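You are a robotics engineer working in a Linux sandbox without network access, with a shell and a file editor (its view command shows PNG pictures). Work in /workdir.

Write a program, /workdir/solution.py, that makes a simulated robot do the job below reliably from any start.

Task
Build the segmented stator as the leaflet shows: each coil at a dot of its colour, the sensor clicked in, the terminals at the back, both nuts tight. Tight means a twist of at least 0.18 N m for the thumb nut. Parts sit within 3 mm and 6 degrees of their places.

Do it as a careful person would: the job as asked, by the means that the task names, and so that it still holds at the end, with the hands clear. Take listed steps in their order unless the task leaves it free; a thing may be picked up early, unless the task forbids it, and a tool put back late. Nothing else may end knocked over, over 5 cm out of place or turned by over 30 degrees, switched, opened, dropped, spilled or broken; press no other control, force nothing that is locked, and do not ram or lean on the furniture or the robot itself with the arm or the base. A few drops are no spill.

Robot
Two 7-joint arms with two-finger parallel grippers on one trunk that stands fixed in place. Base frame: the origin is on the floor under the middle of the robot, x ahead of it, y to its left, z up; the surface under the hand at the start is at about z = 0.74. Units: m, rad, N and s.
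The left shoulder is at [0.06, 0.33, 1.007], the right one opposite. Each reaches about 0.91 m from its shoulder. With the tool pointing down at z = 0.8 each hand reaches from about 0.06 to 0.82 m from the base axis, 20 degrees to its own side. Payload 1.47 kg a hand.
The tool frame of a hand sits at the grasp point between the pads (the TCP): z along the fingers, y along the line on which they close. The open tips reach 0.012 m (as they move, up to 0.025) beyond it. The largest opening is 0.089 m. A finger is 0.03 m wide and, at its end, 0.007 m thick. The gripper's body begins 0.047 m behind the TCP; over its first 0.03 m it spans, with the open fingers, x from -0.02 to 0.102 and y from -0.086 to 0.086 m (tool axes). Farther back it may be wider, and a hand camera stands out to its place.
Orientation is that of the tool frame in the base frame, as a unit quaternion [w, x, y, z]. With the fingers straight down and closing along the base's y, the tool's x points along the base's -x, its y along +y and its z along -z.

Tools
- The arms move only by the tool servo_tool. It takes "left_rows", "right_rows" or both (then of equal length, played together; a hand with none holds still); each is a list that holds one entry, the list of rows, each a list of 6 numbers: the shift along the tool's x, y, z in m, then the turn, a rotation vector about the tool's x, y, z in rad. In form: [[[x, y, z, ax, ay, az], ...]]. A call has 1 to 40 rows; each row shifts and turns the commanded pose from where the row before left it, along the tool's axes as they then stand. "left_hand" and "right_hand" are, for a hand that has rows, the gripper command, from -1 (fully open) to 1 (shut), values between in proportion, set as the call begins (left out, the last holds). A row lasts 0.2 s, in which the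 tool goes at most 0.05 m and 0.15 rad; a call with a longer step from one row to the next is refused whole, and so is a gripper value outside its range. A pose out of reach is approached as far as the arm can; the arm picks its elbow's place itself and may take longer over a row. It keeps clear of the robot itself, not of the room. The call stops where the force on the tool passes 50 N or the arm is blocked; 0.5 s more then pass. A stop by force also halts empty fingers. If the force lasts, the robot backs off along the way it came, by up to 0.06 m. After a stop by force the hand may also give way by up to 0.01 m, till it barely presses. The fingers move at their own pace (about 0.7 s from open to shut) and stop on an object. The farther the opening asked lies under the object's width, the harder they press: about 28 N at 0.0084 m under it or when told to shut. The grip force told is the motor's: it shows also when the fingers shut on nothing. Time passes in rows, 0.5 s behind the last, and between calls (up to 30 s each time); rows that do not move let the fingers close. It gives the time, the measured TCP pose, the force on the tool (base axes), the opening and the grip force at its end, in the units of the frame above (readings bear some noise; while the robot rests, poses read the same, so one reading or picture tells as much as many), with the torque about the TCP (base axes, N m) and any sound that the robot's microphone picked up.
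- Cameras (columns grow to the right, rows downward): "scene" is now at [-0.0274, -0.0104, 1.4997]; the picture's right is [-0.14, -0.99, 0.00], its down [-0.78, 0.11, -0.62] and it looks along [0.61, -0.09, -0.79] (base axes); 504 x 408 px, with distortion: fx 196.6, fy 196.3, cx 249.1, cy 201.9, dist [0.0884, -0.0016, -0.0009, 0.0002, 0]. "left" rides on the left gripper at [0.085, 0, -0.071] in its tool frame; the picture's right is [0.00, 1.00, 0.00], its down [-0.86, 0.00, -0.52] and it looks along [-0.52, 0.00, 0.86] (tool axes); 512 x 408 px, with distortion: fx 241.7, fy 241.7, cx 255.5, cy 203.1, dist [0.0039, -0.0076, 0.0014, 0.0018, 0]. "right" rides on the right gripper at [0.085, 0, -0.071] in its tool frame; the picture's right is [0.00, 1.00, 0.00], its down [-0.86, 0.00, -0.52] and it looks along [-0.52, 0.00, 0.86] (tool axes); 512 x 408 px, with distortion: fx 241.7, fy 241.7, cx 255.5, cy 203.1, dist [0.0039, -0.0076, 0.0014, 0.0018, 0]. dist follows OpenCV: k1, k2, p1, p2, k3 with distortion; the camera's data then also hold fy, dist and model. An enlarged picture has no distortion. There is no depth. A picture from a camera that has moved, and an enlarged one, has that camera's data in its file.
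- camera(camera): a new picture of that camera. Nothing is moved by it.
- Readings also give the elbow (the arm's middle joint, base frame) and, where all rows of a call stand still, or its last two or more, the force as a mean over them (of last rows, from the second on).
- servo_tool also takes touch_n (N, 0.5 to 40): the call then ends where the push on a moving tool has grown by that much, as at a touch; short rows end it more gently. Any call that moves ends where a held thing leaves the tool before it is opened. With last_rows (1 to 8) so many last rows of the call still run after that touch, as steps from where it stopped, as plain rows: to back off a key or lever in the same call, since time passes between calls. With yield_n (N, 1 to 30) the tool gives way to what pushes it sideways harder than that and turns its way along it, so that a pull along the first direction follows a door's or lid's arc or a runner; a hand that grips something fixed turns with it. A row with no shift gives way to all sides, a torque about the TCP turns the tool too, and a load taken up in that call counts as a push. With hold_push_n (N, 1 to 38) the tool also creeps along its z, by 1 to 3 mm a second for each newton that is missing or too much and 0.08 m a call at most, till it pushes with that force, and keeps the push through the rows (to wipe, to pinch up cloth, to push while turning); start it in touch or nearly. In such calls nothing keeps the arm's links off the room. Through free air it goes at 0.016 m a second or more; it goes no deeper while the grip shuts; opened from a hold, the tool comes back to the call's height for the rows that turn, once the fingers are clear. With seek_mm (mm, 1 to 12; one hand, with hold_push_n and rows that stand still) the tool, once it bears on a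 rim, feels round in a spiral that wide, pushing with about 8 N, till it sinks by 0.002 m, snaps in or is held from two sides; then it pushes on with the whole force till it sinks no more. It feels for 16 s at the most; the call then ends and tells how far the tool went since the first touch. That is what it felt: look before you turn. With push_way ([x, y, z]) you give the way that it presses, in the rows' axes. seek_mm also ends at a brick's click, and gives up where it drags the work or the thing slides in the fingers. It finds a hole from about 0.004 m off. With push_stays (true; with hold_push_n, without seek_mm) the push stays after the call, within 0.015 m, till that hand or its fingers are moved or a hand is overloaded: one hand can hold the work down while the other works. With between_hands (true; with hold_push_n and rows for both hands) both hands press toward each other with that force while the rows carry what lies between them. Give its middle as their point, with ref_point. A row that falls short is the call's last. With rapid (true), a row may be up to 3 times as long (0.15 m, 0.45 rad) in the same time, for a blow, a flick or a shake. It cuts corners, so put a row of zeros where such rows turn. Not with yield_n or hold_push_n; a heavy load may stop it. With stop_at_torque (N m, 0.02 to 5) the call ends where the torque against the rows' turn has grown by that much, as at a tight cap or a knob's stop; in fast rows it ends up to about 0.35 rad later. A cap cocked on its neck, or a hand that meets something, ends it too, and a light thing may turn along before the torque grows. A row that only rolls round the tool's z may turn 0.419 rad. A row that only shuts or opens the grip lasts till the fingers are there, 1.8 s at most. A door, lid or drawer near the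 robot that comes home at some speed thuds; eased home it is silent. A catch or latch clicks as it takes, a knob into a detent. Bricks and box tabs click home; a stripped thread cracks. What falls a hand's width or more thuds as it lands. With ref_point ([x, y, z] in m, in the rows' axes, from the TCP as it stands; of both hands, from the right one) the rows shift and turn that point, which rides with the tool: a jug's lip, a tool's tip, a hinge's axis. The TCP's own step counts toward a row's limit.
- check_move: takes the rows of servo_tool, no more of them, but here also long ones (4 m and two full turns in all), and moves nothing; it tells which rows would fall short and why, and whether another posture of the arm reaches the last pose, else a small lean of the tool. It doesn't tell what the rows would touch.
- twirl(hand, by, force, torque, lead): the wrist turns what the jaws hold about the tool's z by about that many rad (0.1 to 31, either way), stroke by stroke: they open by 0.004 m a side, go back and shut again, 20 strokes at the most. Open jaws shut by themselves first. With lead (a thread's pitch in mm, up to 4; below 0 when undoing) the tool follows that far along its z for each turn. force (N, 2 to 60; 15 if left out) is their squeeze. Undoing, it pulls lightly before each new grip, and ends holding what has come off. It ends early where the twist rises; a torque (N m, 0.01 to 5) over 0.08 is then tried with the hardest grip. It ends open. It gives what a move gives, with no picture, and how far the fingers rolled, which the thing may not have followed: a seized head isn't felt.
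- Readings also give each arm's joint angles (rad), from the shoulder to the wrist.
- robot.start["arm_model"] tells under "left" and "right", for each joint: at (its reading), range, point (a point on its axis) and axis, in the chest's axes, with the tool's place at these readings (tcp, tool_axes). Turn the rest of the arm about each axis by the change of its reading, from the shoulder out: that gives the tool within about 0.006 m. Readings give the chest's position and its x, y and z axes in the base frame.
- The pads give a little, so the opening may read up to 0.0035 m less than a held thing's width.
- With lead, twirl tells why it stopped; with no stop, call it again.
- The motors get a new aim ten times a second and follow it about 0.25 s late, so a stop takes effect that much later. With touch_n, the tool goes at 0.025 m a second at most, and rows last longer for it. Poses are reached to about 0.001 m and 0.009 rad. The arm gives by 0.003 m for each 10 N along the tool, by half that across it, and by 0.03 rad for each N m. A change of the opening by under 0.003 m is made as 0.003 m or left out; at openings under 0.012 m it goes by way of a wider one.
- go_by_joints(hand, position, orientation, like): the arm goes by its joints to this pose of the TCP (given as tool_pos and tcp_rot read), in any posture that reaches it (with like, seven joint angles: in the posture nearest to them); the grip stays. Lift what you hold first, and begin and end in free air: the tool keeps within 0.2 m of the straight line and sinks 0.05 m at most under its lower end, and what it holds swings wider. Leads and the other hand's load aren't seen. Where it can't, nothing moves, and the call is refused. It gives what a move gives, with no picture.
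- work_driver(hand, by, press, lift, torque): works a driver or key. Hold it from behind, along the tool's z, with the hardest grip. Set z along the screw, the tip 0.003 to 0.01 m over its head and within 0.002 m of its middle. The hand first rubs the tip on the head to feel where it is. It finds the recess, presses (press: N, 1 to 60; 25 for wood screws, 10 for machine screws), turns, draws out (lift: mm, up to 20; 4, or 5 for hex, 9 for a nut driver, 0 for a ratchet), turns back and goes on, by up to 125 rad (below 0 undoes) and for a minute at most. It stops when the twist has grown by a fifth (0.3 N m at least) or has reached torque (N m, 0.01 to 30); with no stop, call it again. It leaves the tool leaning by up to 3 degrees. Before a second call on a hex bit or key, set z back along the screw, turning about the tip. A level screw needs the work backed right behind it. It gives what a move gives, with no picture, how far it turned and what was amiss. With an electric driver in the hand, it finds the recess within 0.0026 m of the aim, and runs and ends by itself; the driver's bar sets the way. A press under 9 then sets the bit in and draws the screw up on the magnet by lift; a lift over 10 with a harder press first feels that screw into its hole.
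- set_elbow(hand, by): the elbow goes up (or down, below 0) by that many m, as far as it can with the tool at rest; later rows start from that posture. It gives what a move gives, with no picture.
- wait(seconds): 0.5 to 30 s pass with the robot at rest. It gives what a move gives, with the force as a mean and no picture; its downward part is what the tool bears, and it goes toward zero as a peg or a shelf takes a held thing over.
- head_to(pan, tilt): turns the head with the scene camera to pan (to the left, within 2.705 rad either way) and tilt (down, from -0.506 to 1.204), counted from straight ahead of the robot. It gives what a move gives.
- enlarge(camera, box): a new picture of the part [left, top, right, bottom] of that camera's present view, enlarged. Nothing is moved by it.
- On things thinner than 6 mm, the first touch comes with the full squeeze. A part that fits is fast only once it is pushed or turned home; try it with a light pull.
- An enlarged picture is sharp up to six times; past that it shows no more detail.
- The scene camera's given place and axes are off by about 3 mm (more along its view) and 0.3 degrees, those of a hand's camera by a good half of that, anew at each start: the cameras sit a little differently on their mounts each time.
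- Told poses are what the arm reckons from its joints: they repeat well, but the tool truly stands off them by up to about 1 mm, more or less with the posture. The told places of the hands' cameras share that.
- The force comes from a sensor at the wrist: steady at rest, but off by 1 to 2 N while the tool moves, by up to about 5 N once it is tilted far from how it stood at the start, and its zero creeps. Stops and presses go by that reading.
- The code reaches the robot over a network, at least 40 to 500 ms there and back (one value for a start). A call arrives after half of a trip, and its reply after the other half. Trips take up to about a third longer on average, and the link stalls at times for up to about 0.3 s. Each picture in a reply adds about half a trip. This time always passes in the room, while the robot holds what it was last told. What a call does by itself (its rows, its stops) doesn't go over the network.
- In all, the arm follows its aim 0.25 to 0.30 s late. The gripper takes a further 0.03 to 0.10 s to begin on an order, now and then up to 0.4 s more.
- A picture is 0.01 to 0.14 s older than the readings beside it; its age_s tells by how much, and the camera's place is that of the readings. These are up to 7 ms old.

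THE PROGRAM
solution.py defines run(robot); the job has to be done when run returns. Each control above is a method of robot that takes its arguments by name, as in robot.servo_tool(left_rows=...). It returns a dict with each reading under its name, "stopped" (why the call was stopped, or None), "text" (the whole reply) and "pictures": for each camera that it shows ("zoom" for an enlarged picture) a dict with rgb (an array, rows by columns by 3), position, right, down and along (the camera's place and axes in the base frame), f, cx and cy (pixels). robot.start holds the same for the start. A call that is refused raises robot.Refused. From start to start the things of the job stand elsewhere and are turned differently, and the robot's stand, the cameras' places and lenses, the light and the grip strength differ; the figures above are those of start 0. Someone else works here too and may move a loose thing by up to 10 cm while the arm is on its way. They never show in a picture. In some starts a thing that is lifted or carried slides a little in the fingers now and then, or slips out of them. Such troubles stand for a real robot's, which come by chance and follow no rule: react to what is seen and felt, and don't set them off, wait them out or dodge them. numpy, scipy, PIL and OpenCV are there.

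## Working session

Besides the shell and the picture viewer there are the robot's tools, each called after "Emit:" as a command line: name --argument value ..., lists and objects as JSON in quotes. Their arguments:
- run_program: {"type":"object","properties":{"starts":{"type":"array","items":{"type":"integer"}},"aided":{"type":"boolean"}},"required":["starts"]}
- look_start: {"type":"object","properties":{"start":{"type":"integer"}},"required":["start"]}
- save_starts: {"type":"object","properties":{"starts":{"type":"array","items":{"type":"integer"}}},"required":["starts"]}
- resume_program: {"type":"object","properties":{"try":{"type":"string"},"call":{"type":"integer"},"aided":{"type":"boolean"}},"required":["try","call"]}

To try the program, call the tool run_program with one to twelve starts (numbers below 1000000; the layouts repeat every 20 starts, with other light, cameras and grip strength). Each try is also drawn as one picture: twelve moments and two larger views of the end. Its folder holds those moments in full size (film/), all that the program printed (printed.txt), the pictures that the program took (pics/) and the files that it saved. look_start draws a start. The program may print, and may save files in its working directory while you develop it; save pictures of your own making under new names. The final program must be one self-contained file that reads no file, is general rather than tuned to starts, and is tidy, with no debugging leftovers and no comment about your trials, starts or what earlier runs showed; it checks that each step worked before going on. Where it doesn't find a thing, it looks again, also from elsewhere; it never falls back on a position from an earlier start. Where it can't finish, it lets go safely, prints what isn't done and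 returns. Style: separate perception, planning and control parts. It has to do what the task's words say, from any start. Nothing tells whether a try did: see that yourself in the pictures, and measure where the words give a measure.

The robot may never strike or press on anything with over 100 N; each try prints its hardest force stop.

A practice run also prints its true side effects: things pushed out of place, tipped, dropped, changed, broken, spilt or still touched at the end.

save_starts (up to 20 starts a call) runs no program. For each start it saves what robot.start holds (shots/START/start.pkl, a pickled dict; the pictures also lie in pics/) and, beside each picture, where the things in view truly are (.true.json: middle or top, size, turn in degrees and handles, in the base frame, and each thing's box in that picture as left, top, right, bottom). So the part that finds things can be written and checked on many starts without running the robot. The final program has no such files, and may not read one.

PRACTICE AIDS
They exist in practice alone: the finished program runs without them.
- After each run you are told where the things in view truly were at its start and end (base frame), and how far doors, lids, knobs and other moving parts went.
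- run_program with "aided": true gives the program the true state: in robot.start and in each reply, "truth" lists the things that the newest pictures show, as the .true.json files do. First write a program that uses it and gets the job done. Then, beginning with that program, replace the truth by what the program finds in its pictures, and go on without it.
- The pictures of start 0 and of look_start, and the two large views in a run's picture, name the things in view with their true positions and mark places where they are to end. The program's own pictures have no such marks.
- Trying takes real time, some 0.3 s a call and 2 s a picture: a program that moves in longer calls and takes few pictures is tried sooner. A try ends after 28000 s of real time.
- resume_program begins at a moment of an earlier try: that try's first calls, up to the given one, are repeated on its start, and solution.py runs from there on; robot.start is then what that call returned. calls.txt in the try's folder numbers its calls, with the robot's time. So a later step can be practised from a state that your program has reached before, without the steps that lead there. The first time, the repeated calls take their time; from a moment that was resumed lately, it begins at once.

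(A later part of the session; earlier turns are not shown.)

```bash
cd /workdir && ls && wc -l src/* && cat build.sh && ls runs | tail -20
```

```text
base0.py
build.sh
cal1.py
data
dev.py
devtail.py
dimfit.py
explore2.py
explore3.py
explore4.py
kin_test.py
meas.py
mont.py
my
pics
reach0.py
runs
shots
sm.py
solution.py
src
src_old
start0
t1.py
t2.py
t3.py
t4.py
t5.py
t6.py
t7.py
vv.py
x1.py
x2.py
  100 src/a_head.py
  313 src/b_shapes.py
  210 src/c_view.py
  351 src/d_find.py
   80 src/e_kin.py
  229 src/f_plan.py
  140 src/g_ctrl.py
  475 src/h_job.py
 1898 total
#!/bin/bash
# ./build.sh [extra.py]  -> dev build ; ./build.sh final -> clean build
cd /workdir
if [ "$1" = final ]; then cat src/*.py | grep -vE '^\s*(for .*: )?log\(' > solution.py; else cat src/*.py devtail.py $1 > solution.py; fi
python -c "
import time;t=time.time();exec(open('/workdir/solution.py').read());print('ok',round(time.time()-t,1),'s',len(open('/workdir/solution.py').readlines()),'lines')"
009_start14
009_start2
009_start3
009_start8
010_start0
011_start0
012_start0
013_start0
014_start9
015_start9
016_start9
017_start9
018_start9
019_start9
020_start4
020_start9
021_start100
021_start105
021_start110
021_start117
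```

```bash
cd /workdir && cat src/a_head.py src/b_shapes.py
```

```text
"""Builds the segmented stator of the leaflet with two arms.

The file has five parts: shapes of the things, perception, planning, control
and the steps of the job. Lengths are in m, angles in rad, forces in N. A pose
is a 4 x 4 matrix in the base frame, and `a_in_b` is the pose of a in b's frame.
"""
import itertools
from dataclasses import dataclass, field, replace
from functools import lru_cache, partial

import cv2
import numpy as np
from scipy import ndimage
from scipy.optimize import least_squares
from scipy.spatial import ConvexHull
from scipy.spatial.transform import Rotation

MM = 0.001
DEG = np.pi / 180
X, Y, UP = np.eye(3)
norm = np.linalg.norm
inv = np.linalg.inv


class Trouble(Exception):
    """A step did not work; the text says what was seen or felt."""


def pose(place=(0, 0, 0), turn=(0, 0, 0)):
    """Pose from a place and a rotation vector or matrix."""
    matrix = np.eye(4)
    turn = np.asarray(turn, float)
    matrix[:3, :3] = turn if turn.ndim == 2 else cv2.Rodrigues(turn)[0]
    matrix[:3, 3] = place
    return matrix


def shift(x=0.0, y=0.0, z=0.0):
    return pose((x, y, z))


def spin(x=0.0, y=0.0, z=0.0):
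    return pose(turn=(x, y, z))


def level(place, yaw=0.0):
    return pose(place, (0, 0, yaw))


def raised(frame, height):
    return shift(z=height) @ frame


def carry(frame, points):
    return np.asarray(points, float) @ frame[:3, :3].T + frame[:3, 3]


def turn_of(frame):
    return Rotation.from_matrix(frame[:3, :3]).as_rotvec()


def yaw_of(frame):
    return np.arctan2(frame[1, 0] - frame[0, 1], frame[0, 0] + frame[1, 1])


def tilt_of(frame):
    return np.arccos(np.clip(frame[2, 2], -1, 1))


def unit(vector):
    return vector / np.maximum(norm(vector, axis=-1, keepdims=True), 1e-12)


def wrap(angle):
    return (angle + np.pi) % (2 * np.pi) - np.pi


def apart(a, b):
    """Level distance between two poses."""
    return norm(a[:2, 3] - b[:2, 3])


def heading(angle):
    return np.array([np.cos(angle), np.sin(angle), 0.0])


def all_round(step):
    return np.arange(0, 2 * np.pi - 1e-6, step)


def circle(radius, z=0.0, count=48, centre=(0, 0), start=0.0, end=2 * np.pi):
    angles = start + (end - start) * (np.arange(count) + 0.5) / count
    return np.c_[centre[0] + radius * np.cos(angles), centre[1] + radius * np.sin(angles), np.full(count, z)]


def lattice(*axes):
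    return np.stack(np.meshgrid(*axes, indexing="ij"), -1).reshape(-1, len(axes)).astype(float)


DOWN = spin(y=np.pi)


# =============================================================================
# Shapes of the things and of the hand
# =============================================================================

class Shape:
    """Convex solids, points on their surfaces, and points on the edges that a picture can show.

    An edge point is a row of 12 numbers: its place, the edge's way and the
    normals of the two faces that meet there. `roughness` is how far a true
    edge may lie from it.
    """

    def __init__(self, roughness=0.35 * MM):
        self.roughness = roughness
        self.solids = []
        self.points = np.zeros((0, 3))
        self.edges = np.zeros((0, 12))

    def add_points(self, points):
        points = np.vstack([self.points, points])
        self.points = points[np.unique(np.round(points / (1.5 * MM)), axis=0, return_index=True)[1]]
        return self

    def solid(self, corners, spacing=None):
        """Adds a convex solid; with a spacing, its edges are looked for."""
        hull = ConvexHull(corners)
        self.solids.append(planes_of(corners))
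        points, rows = [corners[hull.vertices]], [self.edges]
        for face, neighbours in enumerate(hull.neighbors):
            for other in neighbours[neighbours > face]:
                normals = hull.equations[[face, other], :3]
                a, b = corners[np.intersect1d(hull.simplices[face], hull.simplices[other])]
                points.append(np.linspace(a, b, int(norm(b - a) / (3 * MM)) + 2))
                if spacing and normals[0] @ normals[1] < 0.9999:
                    count = int(round(norm(b - a) / spacing + 0.2))
                    for along in (np.arange(count) + 0.5) / max(count, 1):
                        rows.append(np.r_[a + along * (b - a), unit(b - a), normals.ravel()][None])
        self.edges = np.vstack(rows)
        return self.add_points(np.vstack(points))

    def wall(self, line, low, high, inward=False):
        """Adds the edges of an upright wall along a line that runs to the left round the thing."""
        ways = unit(np.gradient(line, axis=0, edge_order=2))
        sides = np.cross(ways, UP) * (-1 if inward else 1)
        for z, face in ((high, UP), (low, -UP)):
            if z is not None:
                places = np.c_[line[:, :2], np.full(len(line), z)]
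                self.edges = np.vstack([self.edges, np.c_[places, ways, np.tile(face, (len(line), 1)), sides]])
                self.add_points(places)
        return self

    def placed(self, frame):
        """The solids' planes with the thing at a pose."""
        return [planes @ inv(frame) for planes in self.solids]

    def lowest(self, frame):
        return carry(frame, self.points)[:, 2].min()


def planes_of(corners):
    return np.unique(ConvexHull(corners).equations.round(6), axis=0)


def prism(outline, *heights):
    return np.array([(x, y, z) for z in heights for x, y in outline], float)


def lathe(*profile, centre=(0, 0), count=32):
    return np.vstack([circle(radius, z, count, centre) for radius, z in profile])


def mirrored(*half):
    return list(half) + [(x, -y) for x, y in half if y]


# The housing's frame is in the middle of its rim, x toward the back.
ROUGH_TABLE_Z = 0.74
RIM_HEIGHT = 48 * MM
DOT_RADIUS, DOT_SIZE = 56.7 * MM, 3 * MM
SLOT_ANGLES = (15 + 30 * np.arange(12)) * DEG
PLATE_TOP, SLOT_FLOOR, MANDREL_TOP = -40 * MM, -36 * MM, -12 * MM
STUD_RADIUS, STUD_TOP = 66 * MM, 52 * MM
SOCKET = np.array([-69.3, 0.0, 0.0]) * MM

# A coil's frame is in its middle, x toward its wide back.
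COIL_HALF, COIL_LENGTH, COIL_RADIUS = 26 * MM, 24 * MM, 39.5 * MM

# A ring's frame is in the middle of its top, with the ears on y.
RING_OUTER, RING_INNER = 55.8 * MM, 38.05 * MM
RING_THICKNESS = {"black": 5 * MM, "red": 5 * MM, "yellow": 5 * MM, "blue": 5 * MM, "grey": 6 * MM}
RING_TOPS = dict(zip(RING_THICKNESS, SLOT_FLOOR + 2 * COIL_HALF + np.cumsum(list(RING_THICKNESS.values()))))
TERMINALS = {"red": 30 * DEG, "yellow": 0.0, "blue": -30 * DEG}

# The frames of the nut and the sensor are in the middle of what is gripped, z up.
NUT_RADIUS, NUT_HALF, NUT_FOOT = 12.8 * MM, 5 * MM, 11 * MM
THREAD_PITCH, THREAD_START = 1 * MM, STUD_TOP + NUT_FOOT - 4.2 * MM
SENSOR_RADIUS, SENSOR_HALF, SENSOR_TIP = 6.9 * MM, 10.75 * MM, 28 * MM
PIN_CORNERS = lathe((1.9 * MM, -SENSOR_TIP), (1.9 * MM, -SENSOR_HALF), count=12)
POST_RADIUS, POST_HEIGHT = 7 * MM, 24 * MM


def housing_shape():
    """The housing on its plate, and the leaflet's stand behind it."""
    shape = Shape()
    shape.add_points(lattice(np.arange(-80, 81, 4), np.arange(-80, 81, 4), [-40]) * MM)
    shape.add_points(lattice([190], np.arange(-160, 161, 6), np.arange(-48, 200, 6)) * MM)
    shape.add_points(lathe(*[(r * MM, 0) for r in (52, 56, 60)], *[(61 * MM, -z * MM) for z in range(4, 40, 4)], count=120))
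    shape.add_points(lathe(*[(r * MM, MANDREL_TOP) for r in range(3, 28, 4)], count=48))
    shape.solid(lathe((8.7 * MM, PLATE_TOP), (8.7 * MM, 0), centre=SOCKET, count=16))
    for centre in ((0, STUD_RADIUS), (0, -STUD_RADIUS)):
        shape.solid(lathe((8 * MM, PLATE_TOP), (8 * MM, 0), centre=centre, count=16))
        shape.solid(lathe((3.2 * MM, 0), (3.2 * MM, STUD_TOP), centre=centre, count=12))
    for centre in lattice([-70 * MM, 70 * MM], [-70 * MM, 70 * MM]):
        shape.add_points(circle(4 * MM, PLATE_TOP + 5 * MM, 8, centre))
    return shape


def coil_shape():
    """Painted caps, flanges and a label round the bare shoe, yoke and winding."""
    shoe = mirrored((-12.0, 6.4), (-9.85, 6.85))
    shoe_end = mirrored((-11.2, 5.9), (-9.85, 6.1))
    yoke = mirrored((4.95, 11.7), (10.3, 13.1), (11.6, 6.5), (12.0, 0))
    yoke_end = mirrored((5.25, 10.9), (9.8, 12.3), (10.8, 6.3), (11.2, 0))
    shape = Shape()
    for wide, narrow in ((shoe, shoe_end), (yoke, yoke_end)):
        shape.solid(np.vstack([prism(wide, 17.6, 25.2), prism(narrow, 26)]) * MM, 1.2 * MM)
        shape.solid(np.vstack([prism(wide, -22, -25.2), prism(narrow, -26)]) * MM, 1.2 * MM)
        shape.solid(prism(wide, -22, 17.6) * MM)
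    for flange in (mirrored((-9.85, 6.9), (-9.0, 7.2)), mirrored((4.05, 10.45), (4.95, 10.75))):
        shape.solid(prism(flange, -25.6, 25.6) * MM, 2 * MM)
    shape.solid(prism(mirrored((-6.5, 5.45), (1.5, 7.55)), 24.7, 25.2) * MM, 1.2 * MM)
    return shape.solid(prism(mirrored((-8.3, 6.2), (3.9, 9.2)), -24, 24) * MM)


def hoop_shape():
    """A ring without its ears."""
    return Shape().wall(circle(RING_OUTER, 0, 72), -5 * MM, 0).wall(circle(RING_INNER, 0, 60), -5 * MM, 0, inward=True)


def lug_angles(colour):
    """Where a ring has its ears and its terminal."""
    return np.sort([-90 * DEG, 90 * DEG] + ([TERMINALS[colour]] if colour in TERMINALS else []))


def ring_shape(colour):
    wall = (0.2 * MM - RING_THICKNESS[colour], -0.6 * MM)
    shape, lugs = Shape().wall(circle(RING_INNER, 0, 60), *wall, inward=True), lug_angles(colour)
    for start, end in zip(lugs, [*lugs[1:], lugs[0] + 2 * np.pi]):
        shape.wall(circle(RING_OUTER, 0, int((end - start) / 0.06), (0, 0), start + 0.19, end - 0.19), *wall)
    shape.add_points(lathe((43 * MM, 0), (49 * MM, 0), (RING_OUTER, 0), count=90))
    for side in (-1, 1):
        centre = (0, side * STUD_RADIUS)
        shape.wall(circle(9.35 * MM, 0, 26, centre, side * np.pi / 2 - 2.0, side * np.pi / 2 + 2.0), *wall)
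        shape.wall(circle(3.9 * MM, 0, 16, centre), *wall, inward=True)
    if colour in TERMINALS:
        centre = STUD_RADIUS * heading(TERMINALS[colour])
        shape.solid(lathe((7.2 * MM, wall[0]), (7.2 * MM, wall[1]), centre=centre, count=16))
        shape.solid(lathe((5.3 * MM, 0), (5.3 * MM, 13 * MM), centre=centre, count=16))
        shape.solid(lathe((3.5 * MM, 0), (3.5 * MM, 24 * MM), centre=centre, count=8))
    return shape


def nut_shape():
    shape = Shape(0.55 * MM).solid(lathe((NUT_RADIUS, -NUT_HALF), (NUT_RADIUS, NUT_HALF), count=96), 0.9 * MM)
    shape.solid(lathe((6.5 * MM, -NUT_FOOT), (6.5 * MM, -NUT_HALF), count=24), 1.5 * MM)
    return shape.wall(circle(3.3 * MM, 0, 32), None, NUT_HALF, inward=True)


def sensor_shape():
    radius, half = SENSOR_RADIUS, SENSOR_HALF
    body = lathe((radius - MM, -half), (radius, MM - half), (radius, half - MM), (radius - MM, half))
    return Shape().solid(body, 1.2 * MM).solid(PIN_CORNERS)


def finger_reach(width):
    """How far the finger tips stand beyond the TCP at an opening."""
    return np.sqrt((55 * MM) ** 2 - (width / 2 - 9 * MM) ** 2) - 29.85 * MM


@dataclass
class HandShape:
    """The hand in the tool frame; its last solid is the camera."""
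    corners: np.ndarray
    solids: list


@lru_cache(maxsize=None)
def hand_shape(width):
    half, tip = width / 2 / MM, finger_reach(width) / MM
    finger = [lattice((-15, 15), (half, half + 7), (tip - 43, tip)),
              lattice((-8, 8), (half + 7, half + 13.5), (tip - 50, tip - 6)),
              lattice((-15, 15), (half + 3, half + 19), (tip - 72, tip - 39)),
              np.vstack([lattice((-10, 10), (half + 7, half + 19), (tip - 42,)),
                         lattice((-10, 10), (half + 7, min(half + 54, 87)), (tip - 66, tip - 80))])]
    body = [np.vstack([lattice((-24, 24), (-54, 54), (-47,)), lattice((-38, 38), (-56, 56), (-150,))]),
            lattice((-45, 45), (-45, 45), (-260, -150)),
            lattice((64, 104), (-19, 19), (-125, -66))]
    parts = [corners * (1, side, 1) * MM for corners in finger for side in (1, -1)] + [corners * MM for corners in body]
    return HandShape(np.vstack(parts), [planes_of(corners) for corners in parts])


@dataclass(eq=False)
class Grasp:
    """The tool's pose in a thing's frame, the width there and its cost.

    `fitting` tells whether the thing can be fitted in this grasp, and `spare`
    how far short of their place the fingers may stop and still hold it.
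    """
    tool: np.ndarray
    width: float
    cost: float
    fitting: bool
    spare: float


def pinch(tips, way, across, width, cost=0.0, fitting=True, spare=2.8 * MM):
    """Both grasps that bring the middle of the finger tips to a point."""
    way = unit(np.asarray(way, float))
    tool = pose(np.asarray(tips) - way * finger_reach(width), np.c_[np.cross(across, way), across, way])
    return [Grasp(tool @ spin(z=roll), width, cost, fitting, spare) for roll in (0, np.pi)]


def leaning(side, angle):
    """The way of a hand that comes from a thing's top and leans toward a side."""
    return -np.cos(angle) * UP - np.sin(angle) * np.asarray(side, float)


def coil_grasps():
    grasps = []
    for aside in (0, 3, -3, 6, -6):
        grasps += pinch((0, aside * MM, COIL_HALF - 9 * MM), -UP, X, COIL_LENGTH, abs(aside) / 10)
    for side, across, width in ((Y, X, COIL_LENGTH), (-Y, X, COIL_LENGTH), (X, Y, 26.2 * MM), (-X, Y, 26.2 * MM)):
        for lean, height, depth in itertools.product((45, 55, 35, 90, 135), (12, 0), (1, -3, 5)):
            way = leaning(side, lean * DEG)
            cost = 6 + abs(lean - 45) / 20 + abs(depth - 1) / 8
            grasps += pinch(height * MM * UP + depth * MM * way + 4 * MM * X * (across is Y), way, across, width, cost, False)
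    return grasps


def ring_grasps(colour):
    grasps = []
    width = RING_OUTER - np.sqrt(RING_INNER ** 2 - (15 * MM) ** 2)
    for angle, depth in itertools.product(all_round(15 * DEG), (5.0, 4.2)):
        if np.abs(wrap(angle - lug_angles(colour))).min() > 29 * DEG:
            tips = (RING_OUTER - width / 2) * heading(angle) - depth * MM * UP
            grasps += pinch(tips, -UP, heading(angle), width, 5.0 - depth, spare=(depth - 3.3) * MM)
    return grasps


def nut_grasps():
    grasps = []
    for angle, depth in itertools.product(all_round(30 * DEG)[:6], (4, 0)):
        grasps += pinch(-depth * MM * UP, -UP, heading(angle), 2 * NUT_RADIUS, (4 - depth) / 4)
    for side, lean in itertools.product((X, -X), (20, 45, 90, 135, 180)):
        way = leaning(side, lean * DEG)
        grasps += pinch(4 * MM * way, way, Y, 2 * NUT_RADIUS, 6 + lean / 45, False)
    return grasps


def sensor_grasps():
    grasps = []
    for angle in all_round(30 * DEG)[:6]:
        grasps += pinch(-2 * MM * UP, -UP, heading(angle), 2 * SENSOR_RADIUS)
    for lean, along, depth in itertools.product((45, 55, 35, 90, 135), (2, -3, 7, -8, 12), (5.4, 3.5)):
        way = leaning(X, lean * DEG)
        corner = np.array([-depth, 0, along]) * MM
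        tips = corner if lean == 90 else corner + 15 * MM * unit(X - (X @ way) * way)
        cost = 1 + abs(lean - 45) / 15 + abs(along - 2) / 5 + (5.4 - depth) / 2
        grasps += pinch(tips, way, Y, 2 * SENSOR_RADIUS, cost, lean < 60 and abs(along - 2) < 6)
    for along in (19, -19):
        grasps += pinch(np.array([-5.4, 0, along]) * MM, -X, Y, 2 * SENSOR_RADIUS, 9, False)
    return grasps + pinch(np.array([-5.0, 0, -28]) * MM, -X, Y, 4 * MM, 10, False)


@dataclass(eq=False)
class Kind:
    """A sort of part.

    `rests` are the turns in which it can lie, the usual one first, and `heart`
    is the middle of its paint.
    """
    name: str
    paint: str
    shape: Shape
    grasps: list
    rests: list
    count: int = 1
    heart: tuple = (0, 0, 0)
    round: bool = False

    def resting(self, rest, place, yaw):
        """Its pose on a level surface at a place."""
        return level(np.asarray(place) - self.shape.lowest(rest) * UP, yaw) @ rest


def make_kinds():
    on_side = [spin(y=np.pi / 2), spin(y=-np.pi / 2)]
    on_side += [spin(x=side * np.pi / 2) @ spin(z=side * 15 * DEG) for side in (1, -1)]
    coil, grasps = coil_shape(), coil_grasps()
    coils = {colour: Kind(f"{colour} coil", colour, coil, grasps, [np.eye(4)] + on_side, 4, (MM, 0, 23 * MM))
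             for colour in ("red", "yellow", "blue")}
    rings = {colour: Kind(f"{colour} ring", colour, ring_shape(colour), ring_grasps(colour), [np.eye(4)])
             for colour in RING_THICKNESS}
    sensor = Kind("sensor", "green", sensor_shape(), sensor_grasps(), [spin(y=-np.pi / 2), np.eye(4)], round=True)
    nut = Kind("thumb nut", "brass", nut_shape(), nut_grasps(), [spin(y=-a * DEG) for a in (0, 43, 90, 180)], 2, round=True)
    return coils, rings, sensor, nut


COILS, RINGS, SENSOR, NUT = make_kinds()
HOUSING, HOOP, PIN = housing_shape(), hoop_shape(), Shape().solid(PIN_CORNERS, MM)
POST = Shape().solid(lathe((POST_RADIUS, -POST_HEIGHT), (POST_RADIUS, 0), count=16), 2 * MM)
```

```bash
cd /workdir && cat src/c_view.py
```

```text
# =============================================================================
# Perception: pictures, and the poses of things in them
# =============================================================================

# Weights of red, green and blue that make each paint stand out from the bench.
PAINTS = {"red": (1.0, -1.8, 0.8), "yellow": (-0.2, 1.0, -1.0), "blue": (-1.0, 0.0, 1.0),
          "green": (-1.0, 1.1, -0.1), "brass": (1.3, 0.0, -1.7), "black": (-0.4, -0.4, -0.4)}
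# Each paint's hue and how far that strays, in degrees, and its least saturation.
HUES = {"red": (357, 13, 0.4), "yellow": (48, 12, 0.5), "blue": (222, 25, 0.45), "green": (135, 30, 0.35), "brass": (38, 12, 0.42)}
TABLE_COLOUR = np.array([168.0, 156.0, 130.0])


def hidden_by(solids, eye, points, margin=0.0):
    """Which points have a solid, grown by a margin, between them and the eye."""
    hidden = np.zeros(len(points), bool)
    rays = eye - points
    for planes in solids:
        heights = points @ planes[:, :3].T + planes[:, 3] - margin
        slopes = rays @ planes[:, :3].T
        crossings = -heights / np.where(np.abs(slopes) < 1e-12, 1e-12, slopes)
        enter = np.where(slopes < 0, crossings, 0).max(axis=1)
        leave = np.where(slopes >= 0, crossings, 1).min(axis=1)
        hidden |= (enter < leave) & (leave > 0)
    return hidden


def sample(image, pixels):
    flat = pixels.reshape(-1, pixels.shape[-2], 2).astype(np.float32)
    values = cv2.remap(image, flat, None, cv2.INTER_LINEAR, borderMode=cv2.BORDER_REPLICATE)
    return values.reshape(pixels.shape[:-1] + image.shape[2:])


@dataclass
class Map:
    """A picture laid onto a level: colours, places and which cells are seen. Rows run along x."""
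    rgb: np.ndarray
    places: np.ndarray
    seen: np.ndarray
    step: float

    def peaks(self, score, least, spacing):
        """The places and scores of a score's summits, the highest first."""
        score = np.where(self.seen, score, 0)
        summits = (score > least) & (score == ndimage.maximum_filter(score, int(spacing / self.step)))
        order = np.argsort(-score[summits])
        return list(zip(self.places[summits][order], score[summits][order]))

    def filtered(self, image, points, weights=1.0):
        """For each cell, the weighted mean of an image at points around it."""
        cells = np.round(points[:, :2] / self.step).astype(int)
        reach = np.abs(cells).max()
        kernel = np.zeros((2 * reach + 1, 2 * reach + 1), np.float32)
        np.add.at(kernel, tuple((cells + reach).T), weights / len(points))
        return cv2.filter2D(np.float32(image * self.seen), -1, kernel, borderType=cv2.BORDER_CONSTANT)


class View:
    """An enlarged picture of a hand's camera, with the hand that hides a part of it."""

    def __init__(self, picture, mount, width, correction=np.eye(4), gains=1.0):
        self.raw = np.asarray(picture["rgb"], np.float32)
        self.focal = picture["f"]
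        self.middle = np.array([picture["cx"], picture["cy"]])
        self.size = np.array(self.raw.shape[1::-1])
        self.told = camera_pose(picture)
        self.tool = self.told @ inv(mount)
        self.hand = [planes @ inv(self.tool) for planes in hand_shape(round(width, 4)).solids[:-2]]
        self.correct(correction, gains)

    def correct(self, correction, gains):
        self.rgb = (self.raw * gains).astype(np.float32)
        self.camera = self.told @ correction
        self.eye = self.camera[:3, 3]
        self.fields = {}

    def project(self, points, camera=None):
        camera = self.camera if camera is None else camera
        local = (points - camera[:3, 3]) @ camera[:3, :3]
        return self.middle + self.focal * local[..., :2] / np.maximum(local[..., 2:], 0.005)

    def on_level(self, pixels, z):
        """Where the rays of pixels meet a height."""
        pixels = np.asarray(pixels, float)
        rays = np.concatenate([(pixels - self.middle) / self.focal, np.ones_like(pixels[..., :1])], -1) @ self.camera[:3, :3].T
        return self.eye + rays * (z - self.eye[2]) / np.minimum(rays[..., 2:], -1e-3)

    def pixel_size(self, point):
        return (point - self.eye) @ self.camera[:3, 2] / self.focal

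    def shows(self, points, margin=1.5 * MM):
        points = np.atleast_2d(points)
        pixels = self.project(points)
        inside = np.all((pixels > 3) & (pixels < self.size - 4), axis=1)
        return inside & ~hidden_by(self.hand, self.eye, points, margin)

    def colours(self, points):
        return sample(self.field("colour"), self.project(points))

    def field(self, paint):
        """The picture as the strength of a paint, or in colour for a thing without one."""
        if paint not in self.fields:
            image = self.rgb @ np.float32(PAINTS[paint]) if paint in PAINTS else self.rgb
            self.fields[paint] = cv2.GaussianBlur(image, (0, 0), 0.8)
        return self.fields[paint]

    def map(self, z, centre=None, half=0.39, step=1.5 * MM):
        centre = self.on_level(self.middle, z) if centre is None else centre
        span = np.arange(-round(half / step), round(half / step) + 1) * step
        places = lattice(centre[0] + span, centre[1] + span, [z]).reshape(len(span), len(span), 3)
        coarse = places[::4, ::4]
        seen = self.shows(coarse.reshape(-1, 3), 3 * MM).reshape(coarse.shape[:2])
        seen = ndimage.binary_erosion(seen, border_value=1).repeat(4, 0).repeat(4, 1)[:len(span), :len(span)]
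        return Map(self.colours(places), places, seen, step)


def camera_pose(picture):
    axes = np.array([picture["right"], picture["down"], picture["along"]], float).T
    return pose(picture["position"], Rotation.from_matrix(axes).as_matrix())


def outline(view, shape, frame, creases=False):
    """The edge points of a thing at a pose that a view shows.

    Gives their places in the thing's frame, their pixels and the picture's
    way out of the thing at each.
    """
    eye = carry(inv(frame), view.eye)
    edges = shape.edges
    facing = np.einsum("nij,nj->ni", edges[:, 6:].reshape(-1, 2, 3), eye - edges[:, :3]) > 0
    keep = facing[:, 0] != facing[:, 1]
    if creases:
        keep |= facing[:, 0] & (np.sum(edges[:, 6:9] * edges[:, 9:], axis=1) < 0.5)
    edges = edges[keep & (norm(np.cross(edges[:, 3:6], unit(eye - edges[:, :3])), axis=1) > 0.3)]
    out = unit(edges[:, 6:9] + edges[:, 9:])
    places = carry(frame, edges[:, :3])
    seen = ~hidden_by(shape.solids, eye, edges[:, :3] + 0.3 * MM * out) & view.shows(places, 1.0 * MM)
    edges, out, places = edges[seen], out[seen], places[seen]
    pixels = view.project(places)
    ways = unit(view.project(carry(frame, edges[:, :3] + 0.1 * MM * edges[:, 3:6])) - pixels)
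    across = ways[:, ::-1] * (1, -1)
    outward = view.project(carry(frame, edges[:, :3] + 0.1 * MM * out)) - pixels
    across *= np.where(np.sum(across * outward, axis=1) < 0, -1, 1)[:, None]
    return edges[:, :3], pixels, across


def find_edges(view, paint, pixels, across, reach):
    """For each edge point, how far out the likeliest edge lies (pixels) and how sharp it is."""
    offsets = np.arange(-np.ceil(reach) - 2, np.ceil(reach) + 2.1, 0.5)
    along = across[:, ::-1] * (1, -1)
    lines = pixels[:, None] + across[:, None] * offsets[None, :, None]
    image = view.field(paint)
    profile = sum(sample(image, lines + side * along[:, None]) for side in (-1.5, 0, 1.5)) / 3
    drop = profile[:, :-4] - profile[:, 4:]
    drop = drop if paint in PAINTS else norm(drop, axis=-1)
    offsets = offsets[2:-2]
    peak = (drop[:, 1:-1] >= drop[:, :-2]) & (drop[:, 1:-1] > drop[:, 2:])
    liking = np.sqrt(np.maximum(drop[:, 1:-1], 0)) * peak * np.exp(-0.5 * (offsets[1:-1] / (0.6 * reach)) ** 2)
    best, rows = liking.argmax(axis=1) + 1, np.arange(len(drop))
    before, at, after = drop[rows, best - 1], drop[rows, best], drop[rows, best + 1]
    between = np.clip(0.5 * (before - after) / np.minimum(before - 2 * at + after, -1e-6), -0.5, 0.5)
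    return offsets[best] + 0.5 * between, np.where(liking.max(axis=1) > 0, at, 0)


@dataclass
class Fit:
    """A pose, and the share of the outline that the pictures bear out."""
    frame: np.ndarray
    support: float = 0.0


def refine(views, shape, paint, frame, slack, reach=3 * MM):
    """Draws a pose onto the edges in the views.

    `slack` is how far the pose may be off: along the base's three axes, then
    round them. All views but the last may slip a little, as the arm's reckoning does.
    """
    start, faint = frame, 5.0
    slack = np.r_[slack, np.full(2 * len(views) - 2, 0.3 * MM), 1e-6, 1e-6]
    slips = np.zeros((len(views), 2))
    fit = Fit(frame)
    for narrowing in (1.0, 1.0, 0.7, 0.5, 0.35, 0.25, 0.15, 0.1, 0.1):
        jacobians, gaps, weights, agreeing = [], [], [], []
        for number, view in enumerate(views):
            places, pixels, across = outline(view, shape, frame, paint not in PAINTS)
            if len(places) < 8:
                continue
            size = view.pixel_size(frame[:3, 3])
            span = max(2.5, narrowing * reach / size, 2 * shape.roughness / size)
            gap, sharpness = find_edges(view, paint, pixels + slips[number] / size, across, span)
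            arms = places @ frame[:3, :3].T
            jacobian = np.zeros((len(places), len(slack)))
            for column, move in enumerate([*np.eye(3), *(np.cross(axis, arms) for axis in np.eye(3))]):
                jacobian[:, column] = np.sum((view.project(arms + frame[:3, 3] + 1e-5 * move) - pixels) * across, axis=1) / 1e-5
            jacobian[:, 6 + 2 * number:8 + 2 * number] = across / size
            jacobians.append(jacobian)
            gaps.append(gap)
            weights.append(np.clip((sharpness - faint) / (3 * faint), 0, 1) / (1 + (gap / (0.35 * span)) ** 2) ** 2)
            agreeing.append((sharpness > faint) & (np.abs(gap) < max(1.0, shape.roughness / size)))
        if not gaps:
            return Fit(frame)
        jacobian, gap, weight = np.vstack(jacobians), np.concatenate(gaps), 0.3 * np.concatenate(weights)
        drift = np.r_[frame[:3, 3] - start[:3, 3], turn_of(frame @ inv(start)), slips.ravel()]
        step = np.linalg.solve(jacobian.T * weight @ jacobian + np.diag(slack ** -2.0),
                               jacobian.T @ (weight * gap) - drift / slack ** 2)
        frame = pose(frame[:3, 3] + step[:3], spin(*step[3:6])[:3, :3] @ frame[:3, :3])
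        slips += step[6:].reshape(-1, 2)
        fit = Fit(frame, min(np.concatenate(agreeing).mean(), agreeing[-1].mean() + 0.1))
    return fit
```

```bash
cd /workdir && cat src/d_find.py
```

```text
def contrast(view, shape, paint, frame, shifts=np.zeros((1, 3))):
    """Of a pose's shifts, the one whose outline lies best on edges, with its score from 0 to 1."""
    _, pixels, across = outline(view, shape, frame, paint not in PAINTS)
    if len(pixels) < 12:
        return 0.0, frame
    thin = slice(None, None, 1 + len(pixels) // 250)
    offsets = view.project(frame[:3, 3] + shifts) - view.project(frame[:3, 3])
    middles, image = pixels[thin] + offsets[:, None], view.field(paint)
    reach = max(1.0, 0.8 * MM / view.pixel_size(frame[:3, 3]))
    drop = sample(image, middles - reach * across[thin]) - sample(image, middles + reach * across[thin])
    drop = drop if paint in PAINTS else norm(drop, axis=-1)
    scores = np.tanh(drop / 25).mean(axis=1)
    return scores.max(), shift(*shifts[scores.argmax()]) @ frame


def best_fit(views, kind, frames, shifts, slack, tries=3):
    """The best fit that grows from any of several guesses; the last view ranks them."""
    ranked = sorted((contrast(views[-1], kind.shape, kind.paint, frame, shifts) for frame in frames), key=lambda guess: -guess[0])
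    fits = [refine(views, kind.shape, kind.paint, frame, slack, 2 * MM) for _, frame in ranked[:tries]]
    return max(fits, key=lambda fit: fit.support * contrast(views[-1], kind.shape, kind.paint, fit.frame)[0])


def painted(rgb, paint):
    """Which of some colours are a paint."""
    hue, saturation, value = np.moveaxis(cv2.cvtColor(np.atleast_3d(np.float32(rgb)), cv2.COLOR_RGB2HSV), -1, 0)
    if paint == "black":
        return (value < 95) & (saturation < 0.35)
    if paint == "grey":
        return (value >= 95) & (saturation < 0.16)
    middle, spread, palest = HUES[paint]
    return (np.abs(wrap((hue - middle) * DEG)) < spread * DEG) & (saturation > palest) & (value > 40)


def commonest_paint(colours, paints, least=0.5):
    shares = {paint: painted(colours[None], paint).mean() for paint in paints}
    paint = max(shares, key=shares.get)
    return paint if shares[paint] > least else None


def dot_places(housing):
    return carry(housing, circle(DOT_RADIUS, 0, 12))


def find_housing(view, z, centre=None, half=0.39, step=1.5 * MM):
    """The housing by its ring of twelve dots, its yaw known up to a twelfth of a turn; or None."""
    plan = view.map(z, centre, half, step)
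    chroma = plan.rgb.max(axis=2) - plan.rgb.min(axis=2)
    spots = cv2.morphologyEx(chroma, cv2.MORPH_TOPHAT, np.ones((int(11 * MM / step),) * 2, np.uint8))
    spots = cv2.GaussianBlur(np.clip(spots / 40 - 0.3, 0, 1), (0, 0), 1.5 * MM / step)
    found = []
    for yaw in np.arange(-15, 15, 1.5) * DEG:
        points = carry(spin(z=yaw - 7.5 * DEG), circle(DOT_RADIUS, 0, 24))
        score = plan.filtered(spots, points, np.resize([-2.0, 2.0], 24))
        found += [(height, level(place, yaw)) for place, height in plan.peaks(score, 0.35, 0.05)[:1]]
    return max(found, key=lambda each: each[0])[1] if found else None


def face_back(views, housings):
    """The turn by whole slots that puts the sensor's socket at the front of the housing's frame."""
    def socket_score(view, frame):
        hole, boss = (view.colours(carry(frame, circle(radius, 0, 12, SOCKET))).mean(axis=1) for radius in (0.7 * MM, 5.5 * MM))
        return np.percentile(boss, 20) - hole.mean()
    turns = [spin(z=slots * 30 * DEG) for slots in range(-2, 3)]
    return max(turns, key=lambda turn: sum(socket_score(view, frame @ turn) for view, frame in zip(views, housings)))


def table_gains(view, housing):
    """The gains that give the bench round the housing its known colour."""
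    points = carry(housing, lathe(*[(radius, -RIM_HEIGHT) for radius in np.arange(0.125, 0.17, 0.005)], count=90))
    colours = sample(view.raw, view.project(points[view.shows(points)]))
    logs = np.log(colours + 5)
    tints = logs - 0.8 * logs.mean(axis=1, keepdims=True)
    alike = norm(tints[:, None] - tints[None], axis=-1) < 0.04
    warm = tints[:, 0] - tints[:, 2] > np.percentile(tints[:, 0] - tints[:, 2], 35)
    return TABLE_COLOUR / np.median(colours[alike[(alike.sum(axis=1) * warm).argmax()]], axis=0)


def read_dots(views, housings):
    """The colour of each slot's dot."""
    colours = [view.colours(dot_places(frame)[:, None] + circle(MM, 0, 6)) for view, frame in zip(views, housings)]
    dots = [commonest_paint(each, COILS, 0.25) for each in np.concatenate(colours, axis=1)]
    if any(dots.count(paint) != kind.count for paint, kind in COILS.items()):
        raise Trouble(f"the dots read as {dots}")
    return dots


def dot_pixels(view, housing, paints):
    """The slots whose dots a view shows whole, and the pixels of their middles."""
    found = {}
    for slot, (centre, paint) in enumerate(zip(dot_places(housing), paints)):
        border = centre + circle(DOT_SIZE, 0, 20)
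        if not view.shows(border).all():
            continue
        pixels, middle, size = view.project(border), view.project(centre), view.pixel_size(centre)
        across, offset = unit(pixels - middle), np.zeros(2)
        for reach in (2.5 * MM, 1.5 * MM, MM):
            gap, sharpness = find_edges(view, paint, pixels + offset, across, max(2.5, reach / size))
            terms, sharp = np.c_[across, np.ones(len(gap))], sharpness > 15
            change = np.linalg.lstsq(terms[sharp], gap[sharp], rcond=None)[0]
            offset += change[:2]
        if sharp.mean() > 0.9 and np.std(gap - terms @ change) * size < 0.25 * MM and abs(change[2]) * size < 0.6 * MM:
            found[slot] = middle + offset
    return found


def fit_housing(sightings, housing, slack, camera_slack=None):
    """Fits the housing's place and yaw, and with a slack for it the camera's mounting, to views of the dots.

    Gives the housing's pose, the camera's correction and the misfit that is left, in m.
    """
    def unpack(numbers):
        frame = level(housing[:3, 3] + numbers[:3], yaw_of(housing) + numbers[3])
        return frame, pose(numbers[4:7], numbers[7:]) if camera_slack is not None else np.eye(4)

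    def misfits(numbers):
        frame, correction = unpack(numbers)
        places = dot_places(frame)
        return np.concatenate([(view.project(places[slot], view.camera @ correction) - pixel) * view.pixel_size(places[slot])
                               for view, pixels in sightings for slot, pixel in pixels.items()])

    slacks = np.r_[slack, camera_slack if camera_slack is not None else []]

    def residuals(numbers):
        gaps = misfits(numbers) / (0.25 * MM)
        return np.r_[gaps / (1 + (gaps / 3) ** 2) ** 0.25, numbers / slacks]

    numbers = least_squares(residuals, np.zeros(len(slacks)), x_scale=np.minimum(slacks, 0.01)).x
    return *unpack(numbers), np.sqrt(np.mean(misfits(numbers) ** 2))


@dataclass(eq=False)
class Thing:
    """A loose part where it was last seen, and the grasps that have failed on it there."""
    kind: Kind
    frame: np.ndarray
    support: float
    failed: list = field(default_factory=list)

    @property
    def points(self):
        return carry(self.frame, self.kind.shape.points)


def upright_first(kind, frame):
    """A round thing's pose with its x as far up as it goes, the side from which it is gripped."""
    return frame @ spin(z=np.arctan2(frame[2, 1], frame[2, 0])) if kind.round else frame


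def turn_ring(view, kind, frame):
    """Turns a ring in its own plane until its ears lie on those in the view."""
    turns = [frame @ spin(z=yaw) for yaw in np.arange(0, 180, 3) * DEG]
    ears = Shape()
    ears.edges = kind.shape.edges[norm(kind.shape.edges[:, :2], axis=1) > RING_OUTER + MM]
    return max(turns, key=lambda turned: contrast(view, ears, kind.paint, turned)[0])


def terminal_seen(views, kind, frame):
    """How much of a ring's paint the views show where its terminal belongs, from 0 to 1."""
    points = carry(frame, lathe((4.5 * MM, 0), (3 * MM, 5 * MM), centre=STUD_RADIUS * heading(TERMINALS[kind.paint]), count=10))
    shown = np.concatenate([painted(view.colours(points[None]), kind.paint)[0][view.shows(points)] for view in views])
    return shown.mean() if len(shown) > 8 else 0.3


def sighted(views, kind, fit):
    """The thing that a fit shows. The sensor's pin and a ring's terminal tell which way round they lie."""
    frame = fit.frame
    if kind is SENSOR and abs(frame[2, 2]) < 0.7:
        frame = max(frame, frame @ spin(x=np.pi), key=lambda each: sum(contrast(view, PIN, "colour", each)[0] for view in views))
    if kind in RINGS.values() and kind.paint in TERMINALS:
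        frame = max(frame, frame @ spin(z=np.pi), key=lambda each: terminal_seen(views, kind, each))
    return Thing(kind, upright_first(kind, frame), fit.support)


def find_rings(view, table_z, kinds):
    """Rings by their two circles."""
    plan = view.map(table_z + 14 * MM)
    along_x, along_y = cv2.Sobel(plan.rgb, -1, 0, 1) / 8, cv2.Sobel(plan.rgb, -1, 1, 0) / 8
    doubled = np.sum((along_x + 1j * along_y) ** 2, axis=2)
    doubled /= np.abs(doubled) + 12
    parts = [cv2.GaussianBlur(np.float32(part), (0, 0), 1.2) for part in (doubled.real, doubled.imag)]
    scores = []
    for radius in (RING_OUTER, RING_INNER):
        points = circle(radius, 0, 180)
        twice = 2 * np.arctan2(points[:, 1], points[:, 0])
        scores.append(plan.filtered(parts[0], points, np.cos(twice)) + plan.filtered(parts[1], points, np.sin(twice)))
    things = []
    slack = [0.01, 0.01, 0.01, 0.15, 0.15, 0.1]
    for place, _ in plan.peaks(np.minimum(*scores), 0.25, 0.06)[:8]:
        middle = place + circle((RING_OUTER + RING_INNER) / 2)
        seen = view.shows(middle)
        kind = RINGS.get(commonest_paint(view.colours(middle[seen]), RINGS)) if seen.mean() > 0.75 else None
        if kind in kinds:
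            frame = refine([view], HOOP, kind.paint, level(place), slack, 5 * MM).frame
            fit = refine([view], kind.shape, kind.paint, turn_ring(view, kind, frame), slack, 2 * MM)
            things.append(sighted([view], kind, fit))
    return things


def find_small(view, kind, floor_z, rests, known):
    """Coils, nuts or the sensor by their paint, leaving out what belongs to things that are known."""
    plan = view.map(floor_z + carry(kind.resting(rests[0], (0, 0, 0), 0), kind.heart)[2])
    density = cv2.GaussianBlur(np.float32(painted(plan.rgb, kind.paint) & plan.seen), (0, 0), 4.5 * MM / plan.step)
    span = np.arange(-8, 8.1, 1.0) * MM
    taken = [view.project(points) for points in known]
    things = []
    for place, _ in plan.peaks(density, 0.25, 0.02)[:24]:
        pixel, size = view.project(place), view.pixel_size(place)
        if any(norm(pixels - pixel, axis=1).min() * size < 4 * MM for pixels in taken):
            continue
        guesses = []
        for rest in rests:
            endless = kind.round and abs(rest[2, 2]) > 0.99
            for yaw in [0.0] if endless else all_round(15 * DEG):
                frame = kind.resting(rest, (0, 0, floor_z), yaw)
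                heart = carry(frame, kind.heart)
                guesses.append(shift(*(view.on_level(pixel, heart[2]) - heart)) @ frame)
        fit = best_fit([view], kind, guesses, lattice(span, span, [0]), [5 * MM, 5 * MM, 2 * MM, 0.04, 0.04, 0.2])
        things.append(sighted([view], kind, fit))
        if fit.support > 0.6:
            taken.append(view.project(things[-1].points))
    return things


def locate(views, thing):
    """A thing's exact pose from close views, starting from where it was seen."""
    kind, frame = thing.kind, thing.frame
    span = np.arange(-5, 5.1, 0.7) * MM
    shifts = lattice(span, span, [0])
    if kind in RINGS.values():
        return refine(views, kind.shape, kind.paint, frame, [0.01, 0.01, 0.01, 0.15, 0.15, 0.15], 5 * MM)
    turns = [frame[:3, :3]]
    fit = best_fit(views, kind, [frame], shifts, [5 * MM, 5 * MM, 2 * MM, 0.1, 0.1, 0.2])
    if fit.support > 0.75 and not kind.round:
        return fit
    if kind.round:
        turns += [(spin(z=yaw) @ rest)[:3, :3] for rest in kind.rests for yaw in all_round(30 * DEG)[:1 if abs(rest[2, 2]) > 0.99 else None]]
    pixel = views[-1].project(frame[:3, 3])
    guesses = [pose(views[-1].on_level(pixel, frame[2, 3] + rise), turn) for turn in turns for rise in (0, 4 * MM, -4 * MM, 8 * MM)]
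    return max(fit, best_fit(views, kind, guesses, shifts, [5 * MM] * 3 + [0.2] * 3, 5), key=lambda each: each.support)


def locate_held(view, kind, expected):
    """A held thing's pose; it may have slid along the pads or turned between them."""
    fit = refine([view], kind.shape, kind.paint, expected, [1.5 * MM] * 3 + [0.02] * 3, 2 * MM)
    if fit.support > 0.7:
        return fit
    pads = view.tool @ shift(z=20 * MM)
    guesses = [pads @ spin(y=angle) @ inv(pads) @ expected for angle in np.arange(-30, 31, 3) * DEG]
    span = np.arange(-10, 10.1, 0.7) * MM
    guesses = [shift(*view.tool[:3, 2] * slide) @ guess for guess in guesses for slide in (0, 4 * MM, 8 * MM)]
    other = best_fit([view], kind, guesses, span[:, None] * view.tool[:3, 0], [4 * MM] * 3 + [0.1] * 3)
    return other if other.support > fit.support + 0.12 else fit


def locate_on_stud(view, expected):
    """A nut's pose on its stud, where only its height is in doubt."""
    slack = [0.4 * MM, 0.4 * MM, 3 * MM] + [0.001] * 3
    return max((refine([view], NUT.shape, NUT.paint, raised(expected, rise), slack) for rise in (0, 2.5 * MM, -2.5 * MM)),
               key=lambda fit: fit.support)


def find_post(views, table_z, near):
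    """The sensor's holder, a grey post with a dark hole, if it stands near a place."""
    scores = []
    for view in views:
        plan = view.map(table_z + POST_HEIGHT, near, 0.06, 0.5 * MM)
        grey = np.log(plan.rgb.min(axis=2) + 10)
        sectors = [plan.filtered(grey, circle(5 * MM, 0, 5, (0, 0), angle, angle + np.pi / 3)) for angle in all_round(np.pi / 3)]
        dark = np.log(plan.rgb.max(axis=2) + 10)
        scores.append(cv2.dilate(np.min(sectors, axis=0) - plan.filtered(dark, circle(MM, 0, 8)), np.ones((5, 5))))
    summits = plan.peaks(cv2.GaussianBlur(np.min(scores, axis=0), (0, 0), 2), 0.4, 0.02)
    return level(summits[0][0]) if summits else None


class Bench:
    """What is known of the bench: the housing, the parts in it, the loose things and the bare places."""

    def __init__(self):
        self.housing = None
        self.dots = []
        self.seated = []
        self.things = []
        self.refuted = []
        self.post = None
        self.cells = lattice(np.arange(0.1, 0.95, 0.005), np.arange(-0.9, 0.7, 0.005), [0]).reshape(170, 320, 3)
        self.bare = np.zeros(self.cells.shape[:2], bool)

    @property
    def table_z(self):
        return ROUGH_TABLE_Z if self.housing is None else self.housing[2, 3] - RIM_HEIGHT

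    def fixed_points(self):
        parts = [carry(frame, kind.shape.points) for kind, frame in self.seated]
        return carry(self.housing, np.vstack([HOUSING.points] + parts))

    def obstacles(self, without=None):
        points = [self.fixed_points()] + [thing.points for thing in self.things if thing is not without]
        return np.vstack(points + ([] if self.post is None else [carry(self.post, POST.points)]))

    def loose(self, kind):
        return [thing for thing in self.things if thing.kind is kind]

    def missing(self, kind):
        return kind.count - len(self.loose(kind)) - sum(each is kind for each, _ in self.seated)

    def forget(self, thing):
        self.things = [each for each in self.things if each is not thing]

    def refute(self, thing):
        """Drops a sighting that a closer look did not bear out."""
        self.forget(thing)
        self.refuted.append(thing)

    def add(self, thing):
        """Keeps a sighting if it is good, in place of a poorer one of the same thing or of one too many."""
        mistaken = sum(each.kind is thing.kind and apart(each.frame, thing.frame) < 0.015 for each in self.refuted)
        if thing.support < 0.55 or mistaken > 2 or apart(thing.frame, self.housing) > 0.85:
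            return
        rivals = [each for each in self.loose(thing.kind) if apart(each.frame, thing.frame) < 0.018]
        if not rivals and self.missing(thing.kind) <= 0:
            rivals = self.loose(thing.kind)
            if not rivals:
                return
        if rivals:
            weakest = min(rivals, key=lambda each: each.support)
            if weakest.support >= thing.support:
                return
            self.forget(weakest)
        self.things.append(thing)

    def search(self, view, kinds, fallen=False):
        """Adds the things of some kinds that a view shows; coils are looked for upright unless one has fallen."""
        rings = [kind for kind in kinds if kind in RINGS.values()]
        for thing in find_rings(view, self.table_z, rings) if rings else []:
            if apart(thing.frame, self.housing) > 0.02:
                self.add(thing)
        for kind in [kind for kind in kinds if kind not in rings]:
            built = self.fixed_points()
            known = [built[norm(built[:, :2] - self.housing[:2, 3], axis=1) < 0.062]]
            known += [thing.points for thing in self.things if thing.kind is not kind or fallen]
            rests = kind.rests if fallen or kind.round else kind.rests[:1]
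            for thing in find_small(view, kind, self.table_z + 3 * MM, rests, known):
                self.add(thing)

    def note_bare(self, view):
        places = (self.cells + self.table_z * UP).reshape(-1, 3)
        seen = view.shows(places, 4 * MM) & (norm(places[:, :2] - view.eye[:2], axis=1) < 0.35)
        shades = np.log((view.colours(places[seen][None])[0] + 5) / (TABLE_COLOUR + 5))
        self.bare.reshape(-1)[seen] = (np.ptp(shades, axis=1) < 0.12) & (np.abs(shades.mean(axis=1)) < 0.4)
```

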